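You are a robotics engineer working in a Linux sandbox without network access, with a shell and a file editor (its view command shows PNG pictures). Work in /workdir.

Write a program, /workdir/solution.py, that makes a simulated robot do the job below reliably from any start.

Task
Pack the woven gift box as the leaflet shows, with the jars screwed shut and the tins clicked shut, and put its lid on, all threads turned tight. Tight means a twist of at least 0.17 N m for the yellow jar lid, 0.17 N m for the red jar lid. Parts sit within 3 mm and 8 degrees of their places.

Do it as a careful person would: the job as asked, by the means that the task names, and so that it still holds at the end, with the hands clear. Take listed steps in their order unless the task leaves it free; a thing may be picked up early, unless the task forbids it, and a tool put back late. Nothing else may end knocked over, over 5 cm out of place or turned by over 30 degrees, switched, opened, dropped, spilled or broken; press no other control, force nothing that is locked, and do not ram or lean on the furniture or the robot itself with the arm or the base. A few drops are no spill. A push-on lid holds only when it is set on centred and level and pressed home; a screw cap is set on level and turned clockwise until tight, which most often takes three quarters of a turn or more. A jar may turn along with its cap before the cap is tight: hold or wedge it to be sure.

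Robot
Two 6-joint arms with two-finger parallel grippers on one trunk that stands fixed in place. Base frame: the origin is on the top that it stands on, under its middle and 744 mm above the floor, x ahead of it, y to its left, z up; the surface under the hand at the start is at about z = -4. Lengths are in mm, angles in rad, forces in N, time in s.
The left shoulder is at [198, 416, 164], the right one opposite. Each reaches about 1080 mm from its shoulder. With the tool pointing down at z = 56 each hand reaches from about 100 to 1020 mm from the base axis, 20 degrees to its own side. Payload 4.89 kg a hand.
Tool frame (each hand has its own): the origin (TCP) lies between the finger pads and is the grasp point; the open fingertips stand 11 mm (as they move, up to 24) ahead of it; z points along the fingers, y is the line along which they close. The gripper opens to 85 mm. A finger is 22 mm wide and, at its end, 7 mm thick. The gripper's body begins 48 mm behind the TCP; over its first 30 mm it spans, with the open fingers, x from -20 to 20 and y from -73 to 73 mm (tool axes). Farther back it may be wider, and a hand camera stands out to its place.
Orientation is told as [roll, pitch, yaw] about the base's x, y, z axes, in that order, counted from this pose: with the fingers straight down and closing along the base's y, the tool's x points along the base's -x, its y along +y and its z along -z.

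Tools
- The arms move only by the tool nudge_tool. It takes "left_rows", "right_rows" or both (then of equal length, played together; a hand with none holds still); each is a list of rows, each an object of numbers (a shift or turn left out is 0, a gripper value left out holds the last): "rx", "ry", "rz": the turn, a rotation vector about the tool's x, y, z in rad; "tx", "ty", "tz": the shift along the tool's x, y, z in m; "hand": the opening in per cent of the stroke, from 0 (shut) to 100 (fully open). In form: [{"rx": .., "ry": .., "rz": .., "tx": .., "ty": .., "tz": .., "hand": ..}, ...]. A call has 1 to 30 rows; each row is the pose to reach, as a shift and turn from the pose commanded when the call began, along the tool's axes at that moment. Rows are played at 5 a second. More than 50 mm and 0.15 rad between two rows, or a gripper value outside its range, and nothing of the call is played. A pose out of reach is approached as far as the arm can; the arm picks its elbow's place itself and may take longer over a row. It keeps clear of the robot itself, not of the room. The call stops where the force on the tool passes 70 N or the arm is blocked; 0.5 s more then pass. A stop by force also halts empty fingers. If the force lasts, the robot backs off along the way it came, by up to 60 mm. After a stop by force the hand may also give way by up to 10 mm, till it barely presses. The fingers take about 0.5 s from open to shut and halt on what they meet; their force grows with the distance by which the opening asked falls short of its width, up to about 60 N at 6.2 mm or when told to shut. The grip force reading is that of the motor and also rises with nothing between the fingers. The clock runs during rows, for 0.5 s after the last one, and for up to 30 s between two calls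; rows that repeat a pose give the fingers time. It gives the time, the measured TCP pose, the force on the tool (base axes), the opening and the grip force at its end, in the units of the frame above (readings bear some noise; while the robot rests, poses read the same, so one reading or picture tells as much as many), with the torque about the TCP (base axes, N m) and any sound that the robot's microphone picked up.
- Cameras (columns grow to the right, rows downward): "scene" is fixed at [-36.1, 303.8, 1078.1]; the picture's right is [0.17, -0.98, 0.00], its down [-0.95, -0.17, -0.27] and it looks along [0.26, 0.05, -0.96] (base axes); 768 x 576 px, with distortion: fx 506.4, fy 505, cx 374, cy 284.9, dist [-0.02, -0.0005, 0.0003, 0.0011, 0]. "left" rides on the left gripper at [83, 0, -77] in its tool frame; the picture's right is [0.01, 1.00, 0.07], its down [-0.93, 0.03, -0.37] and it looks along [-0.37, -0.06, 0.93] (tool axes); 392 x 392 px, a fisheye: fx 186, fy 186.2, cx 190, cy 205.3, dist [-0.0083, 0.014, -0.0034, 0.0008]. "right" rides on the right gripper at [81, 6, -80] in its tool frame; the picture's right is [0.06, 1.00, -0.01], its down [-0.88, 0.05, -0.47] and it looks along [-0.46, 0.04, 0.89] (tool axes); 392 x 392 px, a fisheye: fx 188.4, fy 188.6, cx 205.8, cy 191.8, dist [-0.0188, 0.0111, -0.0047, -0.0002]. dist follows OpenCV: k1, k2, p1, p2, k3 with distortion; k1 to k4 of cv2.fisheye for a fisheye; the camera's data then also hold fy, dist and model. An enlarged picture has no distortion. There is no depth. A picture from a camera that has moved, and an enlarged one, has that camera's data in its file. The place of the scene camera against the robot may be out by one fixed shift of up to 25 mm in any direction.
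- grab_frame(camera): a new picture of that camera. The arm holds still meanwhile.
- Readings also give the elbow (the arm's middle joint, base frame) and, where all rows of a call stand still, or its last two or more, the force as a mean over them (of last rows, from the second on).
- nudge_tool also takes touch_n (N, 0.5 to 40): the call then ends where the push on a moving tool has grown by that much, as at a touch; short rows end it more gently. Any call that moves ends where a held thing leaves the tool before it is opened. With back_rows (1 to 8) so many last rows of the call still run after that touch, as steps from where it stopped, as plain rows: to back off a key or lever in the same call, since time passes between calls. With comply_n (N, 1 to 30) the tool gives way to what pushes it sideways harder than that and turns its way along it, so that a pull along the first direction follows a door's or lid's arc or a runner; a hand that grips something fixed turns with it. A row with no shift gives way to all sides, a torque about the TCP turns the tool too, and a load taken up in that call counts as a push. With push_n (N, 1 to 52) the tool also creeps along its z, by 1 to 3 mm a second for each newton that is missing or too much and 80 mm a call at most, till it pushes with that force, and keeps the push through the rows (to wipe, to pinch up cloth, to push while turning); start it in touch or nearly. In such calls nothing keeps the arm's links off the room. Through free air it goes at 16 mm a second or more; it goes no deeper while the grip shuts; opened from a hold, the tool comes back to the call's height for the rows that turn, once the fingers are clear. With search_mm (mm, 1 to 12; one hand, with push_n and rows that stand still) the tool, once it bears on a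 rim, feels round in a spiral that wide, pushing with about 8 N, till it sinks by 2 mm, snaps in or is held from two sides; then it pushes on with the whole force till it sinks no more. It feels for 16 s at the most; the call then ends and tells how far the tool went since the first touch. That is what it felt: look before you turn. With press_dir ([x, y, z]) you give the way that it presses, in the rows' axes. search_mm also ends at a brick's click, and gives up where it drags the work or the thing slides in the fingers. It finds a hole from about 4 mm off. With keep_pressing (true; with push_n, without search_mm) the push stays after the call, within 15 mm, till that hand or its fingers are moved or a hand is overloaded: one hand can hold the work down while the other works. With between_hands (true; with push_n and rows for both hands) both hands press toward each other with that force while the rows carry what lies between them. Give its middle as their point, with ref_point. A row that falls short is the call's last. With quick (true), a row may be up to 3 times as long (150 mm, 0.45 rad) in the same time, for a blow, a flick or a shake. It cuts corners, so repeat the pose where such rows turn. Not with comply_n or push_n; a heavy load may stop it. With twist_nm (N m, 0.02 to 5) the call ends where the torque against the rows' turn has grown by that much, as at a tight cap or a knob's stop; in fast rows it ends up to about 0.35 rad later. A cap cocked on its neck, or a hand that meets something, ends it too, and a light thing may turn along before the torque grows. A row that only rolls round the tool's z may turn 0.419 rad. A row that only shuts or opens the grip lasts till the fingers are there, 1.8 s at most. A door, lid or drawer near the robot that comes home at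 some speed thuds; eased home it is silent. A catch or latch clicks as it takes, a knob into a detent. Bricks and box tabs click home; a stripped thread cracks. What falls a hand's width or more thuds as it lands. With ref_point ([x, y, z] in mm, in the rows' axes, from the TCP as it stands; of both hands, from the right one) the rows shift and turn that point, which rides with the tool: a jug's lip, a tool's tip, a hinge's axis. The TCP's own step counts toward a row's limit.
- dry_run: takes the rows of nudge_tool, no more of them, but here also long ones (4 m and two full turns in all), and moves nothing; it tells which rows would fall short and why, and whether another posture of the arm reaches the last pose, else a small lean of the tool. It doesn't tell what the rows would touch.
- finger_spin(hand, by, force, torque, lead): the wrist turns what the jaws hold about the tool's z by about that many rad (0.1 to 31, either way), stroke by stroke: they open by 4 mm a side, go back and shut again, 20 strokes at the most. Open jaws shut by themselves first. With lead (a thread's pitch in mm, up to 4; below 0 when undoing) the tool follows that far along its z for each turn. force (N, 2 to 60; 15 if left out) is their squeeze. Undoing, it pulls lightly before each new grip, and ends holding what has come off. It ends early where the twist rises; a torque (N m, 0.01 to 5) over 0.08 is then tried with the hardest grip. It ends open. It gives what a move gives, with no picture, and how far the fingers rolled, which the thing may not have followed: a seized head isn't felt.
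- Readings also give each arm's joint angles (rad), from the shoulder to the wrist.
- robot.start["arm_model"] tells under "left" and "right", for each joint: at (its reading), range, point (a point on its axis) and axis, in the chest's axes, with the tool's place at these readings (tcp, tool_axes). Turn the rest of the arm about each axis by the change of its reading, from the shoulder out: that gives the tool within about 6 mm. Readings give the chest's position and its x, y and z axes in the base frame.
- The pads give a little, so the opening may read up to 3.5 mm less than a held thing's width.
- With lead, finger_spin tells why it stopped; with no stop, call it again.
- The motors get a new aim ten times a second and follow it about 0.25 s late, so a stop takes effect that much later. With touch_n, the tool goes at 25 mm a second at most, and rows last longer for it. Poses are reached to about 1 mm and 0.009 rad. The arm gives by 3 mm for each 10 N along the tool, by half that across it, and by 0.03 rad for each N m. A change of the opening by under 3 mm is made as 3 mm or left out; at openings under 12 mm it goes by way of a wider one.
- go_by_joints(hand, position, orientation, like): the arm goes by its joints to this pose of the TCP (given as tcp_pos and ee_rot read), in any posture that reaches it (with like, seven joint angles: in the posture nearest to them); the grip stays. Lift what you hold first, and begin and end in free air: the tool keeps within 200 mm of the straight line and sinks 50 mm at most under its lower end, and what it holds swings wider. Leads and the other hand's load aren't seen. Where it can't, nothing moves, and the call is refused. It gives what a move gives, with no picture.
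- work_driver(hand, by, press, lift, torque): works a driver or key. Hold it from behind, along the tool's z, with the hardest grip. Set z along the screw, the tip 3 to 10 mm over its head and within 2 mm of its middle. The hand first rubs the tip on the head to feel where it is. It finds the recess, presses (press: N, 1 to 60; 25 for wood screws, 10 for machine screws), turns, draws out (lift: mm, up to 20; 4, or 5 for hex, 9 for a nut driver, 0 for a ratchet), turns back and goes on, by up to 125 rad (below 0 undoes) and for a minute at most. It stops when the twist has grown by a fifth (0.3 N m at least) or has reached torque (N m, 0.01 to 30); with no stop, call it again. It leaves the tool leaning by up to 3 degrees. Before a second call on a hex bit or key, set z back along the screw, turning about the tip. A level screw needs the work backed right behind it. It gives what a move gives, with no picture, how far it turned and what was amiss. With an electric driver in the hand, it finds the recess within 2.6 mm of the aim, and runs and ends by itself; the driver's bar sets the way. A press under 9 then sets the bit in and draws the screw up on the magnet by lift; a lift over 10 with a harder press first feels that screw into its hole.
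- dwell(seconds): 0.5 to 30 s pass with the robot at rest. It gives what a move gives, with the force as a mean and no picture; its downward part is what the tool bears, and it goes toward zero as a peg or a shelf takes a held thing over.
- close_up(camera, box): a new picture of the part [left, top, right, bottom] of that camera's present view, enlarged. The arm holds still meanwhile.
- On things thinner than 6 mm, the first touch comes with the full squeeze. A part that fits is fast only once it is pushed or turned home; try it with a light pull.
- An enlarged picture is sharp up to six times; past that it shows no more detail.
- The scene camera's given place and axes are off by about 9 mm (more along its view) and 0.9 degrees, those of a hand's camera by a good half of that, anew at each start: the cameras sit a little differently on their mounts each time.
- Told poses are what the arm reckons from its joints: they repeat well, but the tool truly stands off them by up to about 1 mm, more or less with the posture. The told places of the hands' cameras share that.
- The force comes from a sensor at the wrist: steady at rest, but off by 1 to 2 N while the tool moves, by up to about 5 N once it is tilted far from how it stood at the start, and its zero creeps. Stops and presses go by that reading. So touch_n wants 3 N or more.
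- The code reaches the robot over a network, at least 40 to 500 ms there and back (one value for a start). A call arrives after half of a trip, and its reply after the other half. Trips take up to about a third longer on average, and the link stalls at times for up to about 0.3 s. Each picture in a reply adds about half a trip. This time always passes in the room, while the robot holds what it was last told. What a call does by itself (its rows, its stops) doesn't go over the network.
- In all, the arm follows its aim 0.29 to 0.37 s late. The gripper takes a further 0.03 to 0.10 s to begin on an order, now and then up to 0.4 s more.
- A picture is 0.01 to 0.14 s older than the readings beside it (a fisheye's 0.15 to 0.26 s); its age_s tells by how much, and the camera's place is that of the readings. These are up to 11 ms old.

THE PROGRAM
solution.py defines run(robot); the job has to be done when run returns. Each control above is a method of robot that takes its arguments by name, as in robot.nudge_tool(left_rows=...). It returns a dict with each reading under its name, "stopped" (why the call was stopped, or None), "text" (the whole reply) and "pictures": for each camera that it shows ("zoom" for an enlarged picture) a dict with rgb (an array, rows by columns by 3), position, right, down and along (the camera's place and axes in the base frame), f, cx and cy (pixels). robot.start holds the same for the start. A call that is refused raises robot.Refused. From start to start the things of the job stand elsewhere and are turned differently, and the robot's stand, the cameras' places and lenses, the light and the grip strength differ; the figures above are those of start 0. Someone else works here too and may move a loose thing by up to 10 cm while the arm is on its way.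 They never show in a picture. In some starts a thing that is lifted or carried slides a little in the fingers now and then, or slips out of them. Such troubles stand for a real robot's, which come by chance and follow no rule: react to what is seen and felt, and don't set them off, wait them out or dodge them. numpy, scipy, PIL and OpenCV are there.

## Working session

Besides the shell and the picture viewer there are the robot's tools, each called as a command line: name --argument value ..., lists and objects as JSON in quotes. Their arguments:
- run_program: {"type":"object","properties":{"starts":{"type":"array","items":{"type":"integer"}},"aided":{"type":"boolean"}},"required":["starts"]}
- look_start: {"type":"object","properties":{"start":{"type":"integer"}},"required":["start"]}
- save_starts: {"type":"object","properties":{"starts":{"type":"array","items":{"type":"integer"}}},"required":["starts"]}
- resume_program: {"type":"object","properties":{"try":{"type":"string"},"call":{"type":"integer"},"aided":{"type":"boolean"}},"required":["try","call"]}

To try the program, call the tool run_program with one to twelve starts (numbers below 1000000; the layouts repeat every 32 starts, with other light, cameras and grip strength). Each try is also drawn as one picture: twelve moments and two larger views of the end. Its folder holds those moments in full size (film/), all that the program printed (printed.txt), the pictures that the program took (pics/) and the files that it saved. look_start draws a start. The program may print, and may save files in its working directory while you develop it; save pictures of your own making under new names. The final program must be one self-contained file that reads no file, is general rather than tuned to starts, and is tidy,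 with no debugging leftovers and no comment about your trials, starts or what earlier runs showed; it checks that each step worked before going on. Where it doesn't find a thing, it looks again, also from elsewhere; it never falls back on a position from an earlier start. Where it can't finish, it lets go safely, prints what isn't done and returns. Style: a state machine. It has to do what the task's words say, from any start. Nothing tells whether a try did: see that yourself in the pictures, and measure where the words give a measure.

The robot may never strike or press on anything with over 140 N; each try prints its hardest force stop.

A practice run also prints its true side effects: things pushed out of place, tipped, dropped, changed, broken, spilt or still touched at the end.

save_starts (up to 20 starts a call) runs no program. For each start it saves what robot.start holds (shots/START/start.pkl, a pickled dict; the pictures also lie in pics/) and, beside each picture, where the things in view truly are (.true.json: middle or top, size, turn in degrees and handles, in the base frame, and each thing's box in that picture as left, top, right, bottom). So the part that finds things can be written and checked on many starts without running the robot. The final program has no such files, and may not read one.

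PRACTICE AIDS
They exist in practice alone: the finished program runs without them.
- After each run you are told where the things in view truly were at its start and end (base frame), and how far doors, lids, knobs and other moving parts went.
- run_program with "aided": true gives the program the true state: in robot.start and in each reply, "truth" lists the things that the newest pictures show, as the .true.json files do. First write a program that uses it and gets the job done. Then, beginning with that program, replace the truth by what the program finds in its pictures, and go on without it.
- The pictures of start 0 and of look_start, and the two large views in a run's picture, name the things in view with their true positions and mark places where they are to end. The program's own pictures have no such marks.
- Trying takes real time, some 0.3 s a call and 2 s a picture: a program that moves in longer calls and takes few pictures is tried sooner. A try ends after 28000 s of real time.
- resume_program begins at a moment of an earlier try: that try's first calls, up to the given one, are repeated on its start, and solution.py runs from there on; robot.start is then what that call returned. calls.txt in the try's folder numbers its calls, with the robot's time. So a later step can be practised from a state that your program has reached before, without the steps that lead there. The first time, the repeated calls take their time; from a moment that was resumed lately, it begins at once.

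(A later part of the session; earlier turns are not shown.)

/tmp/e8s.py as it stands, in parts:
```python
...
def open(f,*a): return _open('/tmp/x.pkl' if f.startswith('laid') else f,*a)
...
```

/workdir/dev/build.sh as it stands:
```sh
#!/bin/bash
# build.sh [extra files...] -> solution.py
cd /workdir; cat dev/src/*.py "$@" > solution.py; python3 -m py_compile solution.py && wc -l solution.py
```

```bash
cd /workdir && cat dev/src/70_bench.py
```

```text
# ---------------------------------------------------------------- keeping track of the table

SURVEY = {       # x, y, z, yaw and lean of the tool; together the pictures cover the work area
    "right": [(450, -250, 280, 0.0, 0), (370, -300, 280, -1.6, 0.2), (230, -130, 260, 3.1, 0),
              (420, -80, 260, 1.6, 0.2), (380, 260, 260, 1.5, 0), (170, 190, 260, 2.4, 0.15),
              (110, 170, 260, 1.7, 0.1), (330, 40, 260, 3.1, -0.25)],
    "left": [(20, 790, 280, -2.4, 0.1), (180, 800, 280, 3.0, 0.2), (400, 760, 280, 1.5, 0),
             (430, 520, 300, 0.3, 0), (410, 560, 260, 3.0, 0.2), (400, 330, 260, 2.0, 0),
             (440, 300, 260, 0.2, -0.1), (420, 60, 260, -1.2, 0.2), (200, 130, 260, -2.8, 0),
             (330, 60, 260, 0, 0.2)]}
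SWEEP = [(-2.5, 0, 0), (-1.9, 0.3, 20), (-1.25, 0, 40), (-0.6, -0.3, 30), (0, 0, 0),
         (0.6, 0.3, 0), (1.25, 0, 40), (1.9, -0.3, 30), (2.5, 0, 0)]       # yaw, lean and rise
UNSEEN_ROOM = [Block.standing([0, 0], 0, 3000, 3000, 90), Block.standing([1600, 0], 0, 1000, 3000, 900)]
LEAST_SCORE, LEAST_DIVIDER_SCORE, LEAST_SUPPORT = 0.09, 0.27, 0.42


class Bench:
    """What is known of the things on the table, and the ways of looking at them."""

    def __init__(self, rig):
        self.rig = rig
        self.cameras = {arm: Camera(rig, arm) for arm in rig.arms}
        self.things = all_things()
        self.box, self.leaflet = self.things["box"], self.things["leaflet"]
        self.holder = self.things["divider holder"]
        self.dividers = [thing for thing in self.things.values() if thing.shape in DIVIDERS]
        self.table = -4.0
        self.ground = None
        self.room = None              # on the ground's grid, how far it is to anything foreign
        self.held = None
        self.measured_by = None       # the arm that last measured the box
        self.overview = {}
        self.calibrated = []
        rig.obstacles = self.obstacles

    def standing(self, ignore=()):
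        return [thing for thing in self.things.values()
                if thing.pose and thing is not self.held and thing not in ignore and not thing.merged]

    def contents(self):
        return [thing for thing in self.standing() if thing.near_place]

    def packing(self):
        return [self.box] + self.contents()

    def obstacles(self, ignore):
        if not self.leaflet.pose:
            return UNSEEN_ROOM
        sheet = self.leaflet.pose
        wall = Block.standing(self.leaflet.points([0, 170, 0]) + 500 * sheet.rot[:, 1], sheet.bearing,
                              3000, 500, 900)
        return ([Block.standing([0, 0], 0, 3000, 3000, self.table), wall]
                + [block for thing in self.standing(ignore) for block in thing.blocks])

    def note(self, thing, pose):
        """Takes down a new pose. The box keeps its front, and what is in it moves with it."""
        if thing is self.box and thing.pose:
            pose = pose.turned(np.pi * (pose.rot[:, 0] @ thing.pose.rot[:, 0] < 0))
            for content in self.contents():
                content.pose = pose @ thing.pose.inverse() @ content.pose
        thing.pose = pose

    def go(self, arm, goal, **how):
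        """Travels low with a load or over a short way, else high over whatever else stands about."""
        far = self.held is None and norm((goal.pos - arm.aim.pos)[:2]) > 300
        self.rig.travel(arm, goal, CRUISE if far else 0.0, **how)

    def park(self, arm):
        parks = [park for park in self.rig.parks(arm) if abs(park.pos[1]) > 450]
        self.rig.travel(arm, parks[0], CRUISE)

    def view(self, arm, subject, place, yaw, **how):
        self.go(arm, self.cameras[arm].viewpoint(subject, place, yaw), rest=3, **how)

    def photo(self, arm, thing, margin=14.0):
        return self.cameras[arm].zoom(thing.points(thing.shape.corners(margin)), thing is self.held)

    # -- finding

    def survey(self, attempt):
        """Takes pictures of the whole work area, from both hands."""
        rise = 20.0 * (attempt % 4)
        for arm in reversed(self.rig.arms):
            camera, pictures = self.cameras[arm], []
            for x, y, z, yaw, lean in SURVEY[arm.side]:
                with suppress(Blocked):
                    self.rig.travel(arm, Pose.down([x, y, z + rise], yaw + rise / 60, lean), CRUISE, rest=3)
                    pictures.append(camera.frame())
            self.overview[arm] = pictures
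            if arm not in self.calibrated:
                calibrate(camera, pictures)
        self.ground = Ground(self.surveyed, self.table)

    @property
    def surveyed(self):
        return sum(self.overview.values(), [])

    def look_round(self, arm, centre, height, radius, count, field=None):
        """Pictures from all round a spot, enlarged to this half width if one is given."""
        pictures, camera, yaw = [], self.cameras[arm], arm.pose.yaw
        for angle in yaw + np.arange(count) * 2 * np.pi / count:
            self.view(arm, centre, at_height(centre, height) + radius * heading(angle), yaw)
            if field:
                picture = camera.zoom(at_height(centre, self.table + 40) + ring(field, 0).points)
            else:
                picture = camera.frame()
            pictures.append(self.ground.balance(picture))
        return pictures

    def candidates(self, pictures, thing, sought, area, fallen):
        """Where these pictures may show one of the sought things, with scores."""
        ignore, step, feet = [thing], 4.0, [self.table]
        if thing in self.dividers:
            ignore, step, feet = [thing, self.holder], 1.0, [self.table, self.table + 4.5]
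        elif thing is self.box:
            ignore = self.packing()
            thing = replace(thing, tint=Mixed(part.tint for part in ignore))
        elif thing.shape.half[0] < 30:
            ignore += [self.box] + self.dividers
        stances = (0, 1) if fallen and thing.shape in LYING else (0,)
        unsure = 0.05 if thing is self.leaflet or not self.calibrated else 0.0
        for tips, foot in itertools.product(stances, feet):
            for score, seen in sightings(pictures, thing.stand_in(tips), self.standing(ignore + sought),
                                         area, step, foot, unsure):
                guess = replace(thing, pose=seen.pose @ thing.stance(tips), scale=seen.scale)
                score *= 0.5 ** sum(norm((guess.pose.pos - spot)[:2]) < 10 for spot in thing.refuted)
                if score > (LEAST_DIVIDER_SCORE if thing in self.dividers else LEAST_SCORE):
                    yield score, guess

    def find(self, pictures, things, centre, reach, fallen=False):
        """Takes down the likeliest places of things within reach of a centre; returns those found."""
        area, sites, guesses = np.clip(centre[:2] + [[-reach], [reach]], *WORK_AREA), [], {}
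        weights = np.zeros((len(things), 32 * len(things)))
        for row, thing in enumerate(things):
            for score, guess in self.candidates(pictures, thing, things, area, fallen):
                sites.append(guess.pose.pos[:2])
                cell = row, np.argmax(norm(sites - sites[-1]) < 25)
                weight = np.sqrt(score * np.exp(-(norm(sites[-1] - centre[:2]) / reach) ** 2))
                if weight > weights[cell]:
                    weights[cell], guesses[cell] = weight, guess
        found = [cell for cell in zip(*linear_sum_assignment(-weights)) if cell in guesses]
        for cell in found:
            self.note(things[cell[0]], guesses[cell].pose)
            things[cell[0]].scale = guesses[cell].scale
        return [things[row] for row, _ in found]

    def take_stock(self, things, fallen=False):
        """Finds things in the survey's pictures, rather near the box than far from it."""
        centre, reach = (self.box.pose.pos, 650) if self.box.pose else (WORK_AREA.mean(0), 1000)
        return self.find(self.surveyed, things, centre, reach, fallen)

    def map_room(self):
        """The table is the job's own between its things; elsewhere it may end or be someone else's."""
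        points, things = self.ground.points, self.standing([self.leaflet])
        balls = np.dstack([points, np.full(points.shape[:2], 30)])
        known = np.any([thing.blocks[0].gaps(balls) < 0 for thing in things], 0)
        bounds = ConvexHull([thing.pose.pos[:2] for thing in things + [self.leaflet]]).equations
        own = (points[..., :2] @ bounds[:, :2].T + bounds[:, 2]).max(-1) < 30
        bare = ndimage.median_filter(self.ground.bare | known, 3)
        self.room = own * ndimage.distance_transform_edt(bare) * Ground.STEP

    def find_dividers(self, arm, centre):
        """Looks closely round a spot for the dividers that are not yet in the box."""
        pictures = self.look_round(arm, centre, self.table + 290, 45, 3, field=170)
        loose = [thing for thing in self.dividers if not thing.packed and thing is not self.held]
        for thing in loose:
            thing.pose = None
        for thing in loose:
            self.find(pictures, [thing], centre, 190)

    def displaced(self, pictures, thing, reach):
        """The loose things near this one that no longer show where they were; it may have knocked them."""
        return [other for other in self.standing([thing])
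                if thing.pose and norm(other.pose.pos - thing.pose.pos) < reach
                and other.shape in LYING and not other.near_place
                and likeness(pictures, other.stand_in(other.pose.tips)) < 0.35]

    def search(self, arm, thing, attempt):
        """Looks for a thing round where it was last seen; on later attempts all over the table."""
        if thing in self.dividers:
            if attempt > 1:
                self.survey(attempt)
                self.take_stock([self.holder])
            last = (attempt < 2 and thing.pose or self.holder.pose or self.box.pose).pos
            self.find_dividers(arm, last + 50 * min(attempt, 3) * heading(2.4 * attempt))
            return bool(thing.pose)
        if attempt > 1 or not thing.pose:
            self.survey(attempt + 1)
            return thing in self.take_stock([thing] + self.displaced(self.surveyed, thing, 1000), attempt > 0)
        last, reach = thing.pose.pos, 230 + 110 * attempt
        pictures = self.look_round(arm, last, self.table + 280 + 50 * attempt, 80 + 30 * attempt, 5)
        return thing in self.find(pictures, [thing] + self.displaced(pictures, thing, reach), last, reach, True)

    # -- measuring

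    def sweep(self, arm):
        """Calibrates a camera by turning it over the box; the first time also sizes the box."""
        def poses(spot):
            facing = arm.mirror * arm.polar(Pose.down(spot, 0))[0]
            wanted = [Pose.down(spot + rise * UP, facing + yaw, lean) for yaw, lean, rise in SWEEP]
            return [pose for pose, gap in zip(wanted, self.rig.own_gaps(arm, wanted)) if gap > 20]

        camera, box, frames, zooms = self.cameras[arm], self.box, [], []
        shifts = sorted(lattice(np.array([100, 0, 0]), np.array([0, 100, 0]), 50), key=norm)
        for pose in max((poses(box.pose.pos + shift + 155 * UP) for shift in shifts), key=len):
            self.go(arm, pose, rest=3)
            frames.append(camera.frame())
            zooms.append(self.photo(arm, box, 25))
        calibrate(camera, self.overview[arm] + frames + zooms)
        if not self.calibrated:
            self.size_up(zooms)
        self.calibrated.append(arm)

    def size_up(self, pictures):
        """The empty box tells the table's height and the size of all the parts."""
        box = self.box
        fit = fit_edges(pictures, BOX.edges, box.pose, box.scale, freedoms((2, 2, 2), (0, 0, 0.02), 0.02),
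                        (2.5, 1.5, 0.8, 0.6), screens=self.screens(box))
        if min(fit.support - 0.2, fit.weakest + 0.12) < LEAST_SUPPORT:
            raise Missing(box)
        box.pose, self.table = fit.pose, fit.pose.pos[2]
        self.ground = Ground(self.surveyed, self.table)
        for thing in self.things.values():
            if thing is not self.leaflet:
                thing.scale, thing.pose = fit.scale, thing.pose and thing.pose.at_height(self.table)

    def screens(self, thing):
        """The blocks that may hide parts of a thing."""
        through = [thing, self.leaflet] + ([self.box] + self.dividers if thing in self.dividers else [])
        return [block for other in self.standing(through) if norm(other.pose.pos - thing.pose.pos) < 220
                for block in other.blocks]

    def footing(self, thing):
        """The height of what a thing is taken to stand on."""
        if thing.near_place and not thing.pose.tips:
            return thing.place.pos[2]
        return thing.pose.pos[2] if thing.shape in (BOX, *DIVIDERS) else self.table

    def fitted(self, pictures, thing, doubt):
        """The stand-in of a thing, settled onto the pictures' edges."""
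        seen, screens = thing.stand_in(thing.pose.tips), self.screens(thing)
        shape, last = seen.shape, seen.pose
        spins = np.arange(-4, 5) / max(shape.half) if shape.period else [0.0]
        shifts = lattice(doubt * last.rot[:, 0], doubt * last.rot[:, 1], 0.6)
        free = freedoms((2, 2, 0.3 * (len(pictures) > 1 and not thing.pose.tips)),
                        (0, 0, 0.03 * bool(shape.period)))
        for foot in (self.footing(thing), last.pos[2]):
            pose = search_edges(pictures, shape.edges, last.at_height(foot), thing.scale, shifts,
                                np.outer(spins, UP), 0.5, screens)
            fit = fit_edges(pictures, shape.edges, pose, thing.scale, free, (1.0, 0.7, 0.6), screens=screens)
            if min(fit.support, fit.weakest + 0.22) > LEAST_SUPPORT:
                return replace(seen, pose=fit.pose)
        raise Missing(thing)

    def measure(self, pictures, thing, doubt=10.0):
        """Takes a thing's pose from close pictures; it has to be within doubt of the last one."""
        tips, axis = thing.pose.tips, thing.pose.rot[:, 2]
        seen = self.fitted(pictures, thing, doubt)
        if thing.shape not in (BOX, *DIVIDERS) and not thing.near_place and seen.pose.pos[2] < self.table + 3:
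            seen.pose = seen.pose.at_height(self.table)
        if tips == 1 and thing.shape in TALL_SHAPES and not top_is_ahead(pictures, seen):
            seen.pose = seen.pose.turned(np.pi)
        if seen.shape in CAPS:
            tips = 2 * is_hollow(pictures, seen)
        self.note(thing, seen.pose @ thing.stance(tips))
        thing.refuted.clear()
        if thing.pose.rot[:, 2] @ axis < 0:
            raise Setback(f"the {thing.name} is the other way up")

    def inspect(self, arm, things, yaw, height, beyond=0.0):
        """Measures things from two sides, with the camera this high and this far past them."""
        subject = np.mean([thing.summit for thing in things], 0)
        pictures = {thing: [] for thing in things}
        for side in (-1, 1):
            place = at_height(subject, height) + beyond * heading(yaw)
            self.view(arm, subject, place + 38 * side * heading(yaw + np.pi / 2), yaw)
            for thing in things:
                pictures[thing].append(self.photo(arm, thing))
        for thing in things:
            self.measure(pictures[thing], thing)
        if self.box in things:
            self.measured_by = arm
        return pictures

    # -- the leaflet

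    def read_leaflet(self, arm):
        """The colour that the leaflet's picture of the filled box shows in each cell."""
        leaflet, camera = self.leaflet, self.cameras[arm]
        spots = np.array(list(DRAWN_CELLS.values()), float)

        def on_sheet(points):
            return leaflet.points(SHEET.to_base(points))

        self.view(arm, on_sheet(spots.mean(0)), on_sheet([40, 250, 250]), leaflet.pose.bearing + np.pi / 2)
        fit = fit_edges([camera.frame()], LEAFLET.edges, leaflet.pose, leaflet.scale,
                        freedoms((5, 5, 2), (0, 0, 0.02)), (10, 5, 3), 0.8)
        if fit.support < LEAST_SUPPORT:
            raise Missing(leaflet)
        leaflet.pose = fit.pose
        picture = camera.zoom(on_sheet(spots.mean(0) + ring(55, 0).points))

        def shades(points):
            return picture.pick(picture.shades, picture.project(on_sheet(points)))

        paper = np.median(shades(spots.mean(0) + ring(42, 0).points), 0)
        shifts = lattice(np.array([5, 0, 0]), np.array([0, 5, 0]), 1.0)
        dots = shifts[:, None, None] + spots[:, None] + ring(2.5, 0, count=10).points
        suits = np.stack([tint.match(shades(dots) - paper).mean(-1) for tint in INKS.values()], -1)
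        suit = max(suits, key=lambda table: table[linear_sum_assignment(-table)].sum())
        cells, inks = linear_sum_assignment(-suit)
        if np.sort(suit[cells, inks])[1] < 0.4:
            raise Setback("the leaflet could not be read")
        return {list(INKS)[ink]: list(DRAWN_CELLS)[cell] for cell, ink in zip(cells, inks)}
```

```bash
cd /workdir && cat dev/src/80_grasps.py
```

```text
# ---------------------------------------------------------------- choosing how to take and set down

RELEASE_GAP = 4.5
WAISTS = (40.0, 28.0, 14.0)   # the heights at which a leaning hand takes a tall thing
RELAY_COST = 2.0              # of first bringing a thing within easier reach


class Grasp(namedtuple("Grasp", "arm local width depth gap stance", defaults=(0, Pose.upright([0, 0, 0])))):
    """A way to take a thing.

    local is the tool's pose against it; the fingers reach over it by depth and open wider by gap.
    stance is how the thing is set down from it.
    """

    @property
    def opening(self):
        return min(self.width + self.gap, STROKE)

    def tool(self, pose):
        """The tool's pose that holds the thing in this pose."""
        return pose @ self.local

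    def before(self, pose):
        """The pose from which the fingers go round the thing."""
        return self.tool(pose).ahead(-self.depth - 25)

    def has_room(self, rig, pose, ignore):
        """Whether the hand can come to a thing in this pose, and lift it from there."""
        tool = self.tool(pose)
        way = straight(tool, self.before(pose), 15) + [tool, tool.shifted(100 * UP)]
        gaps = rig.own_gaps(self.arm, way, opening=self.opening, load=NO_LOAD, ignore=ignore)
        return gaps.min() > -1 and rig.can_make_way(self.arm, way)


def by_the_top(arm, thing, leans=(0.0,)):
    """Grasps at a thing's upper end, with their costs."""
    shape = thing.shape
    yaws = shape.turns() + (np.pi / 2 if shape is WOVEN_LID else 0)
    depths = (shape.depth, 0.75 * shape.depth, 6.0)
    for yaw, lean, along, depth in itertools.product(yaws, leans, shape.hold_at, depths):
        corner = 11 * lean        # a leaning finger meets the thing nearer to its lower corner
        z = max(shape.height * thing.scale - depth, 3 + (11 - abs(corner)) * abs(np.sin(lean)))
        local = (Pose.down(z * UP + along * heading(yaw), yaw, lean)
                 @ Pose.upright([-corner, 0, -tip_ahead(thing.width)]))
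        yield (0.1 * shape.hold_at.index(along) + 3 * (1 - depth / shape.depth),
               Grasp(arm, local, thing.width, depth))


def by_the_waist(arm, thing, leans):
    """Leaning grasps round a tall thing's body, with their costs.

    The pads have to reach its widest part, while its near end stays clear of the knuckles.
    """
    shape, scale = thing.shape, thing.scale
    width = 2 * shape.half[0] * scale
    flank = width / (2 if shape.period else 4)
    for yaw, lean, waist in itertools.product(shape.turns(), leans, WAISTS):
        near_end = scale * max(np.subtract((0, shape.top[2]), waist) * np.cos(lean)) + flank * abs(np.sin(lean))
        reach = min(9, 32 - near_end)
        if reach + 11 / abs(np.tan(lean)) > 16 - flank:
            local = Pose.down(waist * scale * UP, yaw, lean).ahead(reach - tip_ahead(width))
            yield 0.02 * (WAISTS[0] - waist), Grasp(arm, local, width, 48)


def tipped_up(tool, thing):
    """How the tool can stand a thing up; one that is upside down it can only bring onto its side."""
    if thing.pose.tips < 2:
        return Pose.upright([0, 0, 0])
    hinge = unit(np.cross(UP, tool.rot[:, 2]))
    return Pose(thing.shape.half[0] * thing.scale * UP, turn(hinge * np.pi / 2) @ thing.pose.rot)


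def leaning(arm, thing):
    """Grasps that reach further than upright ones, or take a fallen thing: to stand it up, or as it lies."""
    tall, tips = thing.shape in TALL_SHAPES, thing.pose.tips
    leans = [(0.25, 0.5, 0.75), (0.62, 0.79, 0.95) + tall * (1.25, 1.57, 1.9, 2.2), (0.01, 0.3, 0.62, 0.79, 0.95)]
    for cost, grasp in (by_the_waist if tall else by_the_top)(arm, thing, np.outer(leans[tips], (1, -1)).flat):
        if tips == 2:
            grasp = grasp._replace(local=thing.stance(tips) @ grasp.local)
        first = grasp.tool(thing.pose)
        if first.rot[2, 2] > -0.4 or abs(first.rot[2, 1]) > 0.6:
            continue
        for stance, more in ((tipped_up(first, thing), 0), (thing.stance(tips), 1.5 * RELAY_COST)):
            last = grasp.tool(stance)
            balls = placed_balls(hand_balls(grasp.width), *last)
            if last.lean < 1.0 and (balls[:, 2] > balls[:, 3]).all():
                yield (cost + more + 1.5 * max(first.lean, last.lean) + abs(first.rot[2, 1]),
                       grasp._replace(stance=stance))
                break


def by_the_ends(arm, thing):
    """Grasps that fetch a lying thing, as it lies, from where it has rolled against something."""
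    length, radius = thing.shape.height * thing.scale, thing.shape.half[0] * thing.scale
    depth = 2 * radius - 7 if thing.shape in TALL_SHAPES else thing.shape.depth
    stance = thing.stance(1)
    for yaw, lean in itertools.product((np.pi / 2, -np.pi / 2), (0, 0.35, -0.35, 0.7, -0.7)):
        tool = Pose.down(stance.ahead(length / 2).pos, yaw, lean).ahead(depth - radius - tip_ahead(length))
        yield (2 * RELAY_COST + 1.5 * abs(lean),
               Grasp(arm, stance.inverse() @ tool, length, depth, stance=stance))


def easiest_grasp(bench, thing, options):
    """Of these grasps of one arm, the easiest where the thing is, and its cost."""
    rig, pose, box = bench.rig, thing.pose, bench.box
    own_costs, options = zip(*options)
    arm = options[0].arm
    tools = [grasp.tool(pose) for grasp in options]
    raised = [tool.shifted(100 * UP) for tool in tools]
    outward = (pose.pos - box.pose.pos) / max(norm(pose.pos - box.pose.pos), 300)
    own_costs = [cost - 0.05 * outward @ tool.rot[:, 0]
                 + sum(0.3 + (old.apart(tool) < 30) for old_arm, old in thing.failed if old_arm is arm)
                 for cost, tool in zip(own_costs, tools)]
    ignore = [box] + bench.dividers if thing.near_place and thing.shape in DIVIDERS else [thing]
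    found = []
    for gap, gap_cost in ((18, 0.0), (10, 0.25), (5, 0.7)):
        how = dict(opening=options[0]._replace(gap=gap).opening, ignore=ignore)
        costs = (rig.strain(arm, tools, least=-1, **how) + 0.5 * rig.strain(arm, raised, **how)
                 + 0.5 * rig.strain(arm, [grasp.before(pose) for grasp in options], **how))
        found += [(cost + gap_cost, i, gap) for i, cost in enumerate(costs + own_costs)]
    for cost, i, gap in sorted(found)[:80]:
        grasp = options[i]._replace(gap=gap)
        if np.isfinite(cost) and grasp.has_room(rig, pose, ignore):
            return cost, grasp
    return np.inf, None


def easiest_turn(bench, grasp, thing, place):
    """Of the poses that put the thing at this place, the easiest for the hand, and its cost."""
    rig, arm = bench.rig, grasp.arm
    options = [place.turned(angle) for angle in thing.shape.turns()]
    tools = [grasp.tool(pose) for pose in options]
    ignore = [thing, thing.host] + (bench.dividers if thing.shape in DIVIDERS else [])
    how = dict(opening=grasp.width + RELEASE_GAP, load=NO_LOAD, ignore=ignore)
    costs = (rig.strain(arm, tools, least=-5, **how)
             + 0.5 * rig.strain(arm, [tool.shifted(90 * UP) for tool in tools], **how)
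             + [0.02 * abs(arm.polar(tool)[3] - arm.polar(arm.pose)[3]) for tool in tools])
    return costs.min(), options[costs.argmin()]


def choose_grasp(bench, thing, at_work):
    """How to take the thing, and whether it first has to be stood up or brought nearer."""
    def packing_cost(grasp):
        return (easiest_turn(bench, grasp, thing, thing.place)[0] + (grasp.arm not in bench.calibrated)
                + (2.0 if thing.near_place else 0.2) * (grasp.arm is not at_work))

    arms, options = bench.rig.arms, [(np.inf, None, False)]
    relay = RELAY_COST + min(packing_cost(next(by_the_top(arm, thing))[1]) for arm in arms)
    if thing.shape in DIVIDERS or thing.near_place or not free_spots(bench, thing):
        relay = np.inf
    for arm in [] if thing.pose.tips else arms:
        cost, grasp = easiest_grasp(bench, thing, by_the_top(arm, thing))
        if grasp:
            options += [(cost + packing_cost(grasp), grasp, False), (cost + relay, grasp, True)]
    if all(cost > relay for cost, _, _ in options):
        for arm, ways in itertools.product(arms, [leaning] + [by_the_ends] * (thing.pose.tips == 1)):
            cost, grasp = easiest_grasp(bench, thing, ways(arm, thing))
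            options.append((cost + relay, grasp, True))
    _, grasp, aside = min(options, key=lambda option: option[0])
    if not grasp:
        raise Missing(thing, "cannot be taken where it seems to be")
    return grasp, aside


def free_spots(bench, thing):
    """Spots among the job's things with room for this one; nearest the box first."""
    radius = norm(thing.shape.half) * thing.scale
    spots = bench.ground.points[::3, ::3][bench.room[::3, ::3] > radius + 15]
    balls = np.c_[spots + 10 * UP, np.full(len(spots), radius + 22)]
    clear = np.all([block.gaps(balls) > 0 for block in bench.obstacles([thing])[1:]], 0)
    return sorted(spots[clear], key=lambda spot: norm(spot - bench.box.pose.pos))[:150]


def resting_place(bench, grasp, thing):
    """A pose on the table that this grasp can put the thing in, from where it is easily taken."""
    def strain(way, poses):
        how = dict(opening=way.width + RELEASE_GAP, load=NO_LOAD, ignore=[thing])
        return (rig.strain(way.arm, [way.tool(pose) for pose in poses], least=-1, **how)
                + rig.strain(way.arm, [way.before(pose).shifted(30 * UP) for pose in poses], **how))

    rig, best, stance = bench.rig, (np.inf, None), grasp.stance
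    ways = leaning(grasp.arm, replace(thing, pose=stance)) if stance.tips else by_the_top(bench.calibrated[0], thing)
    next_grasp = min(ways, key=lambda way: way[0])[1]
    for spot in free_spots(bench, thing):
        detour = norm(spot - bench.box.pose.pos) / 500
        if detour + 0.2 > best[0]:
            break
        poses = [Pose.upright(spot, yaw) @ stance for yaw in np.arange(12) * np.pi / 6]
        later = 0.5 * strain(next_grasp, poses)
        costs = detour + strain(grasp, poses) + (later if stance.tips else later.min())
        if costs.min() < best[0] and grasp._replace(gap=RELEASE_GAP).has_room(rig, poses[costs.argmin()], [thing]):
            best = (costs.min(), poses[costs.argmin()])
    if best[1] is None:
        raise Setback(f"there is no free spot for the {thing.name}")
    return best[1]
```

```bash
cd /workdir && dev/build.sh && cp solution.py dev/solution_035.py && grep -c "truth\|open(" solution.py; md5sum solution.py
```

```text
2502 solution.py
0
92512b3e548c96e0b98662234315c487  solution.py
```

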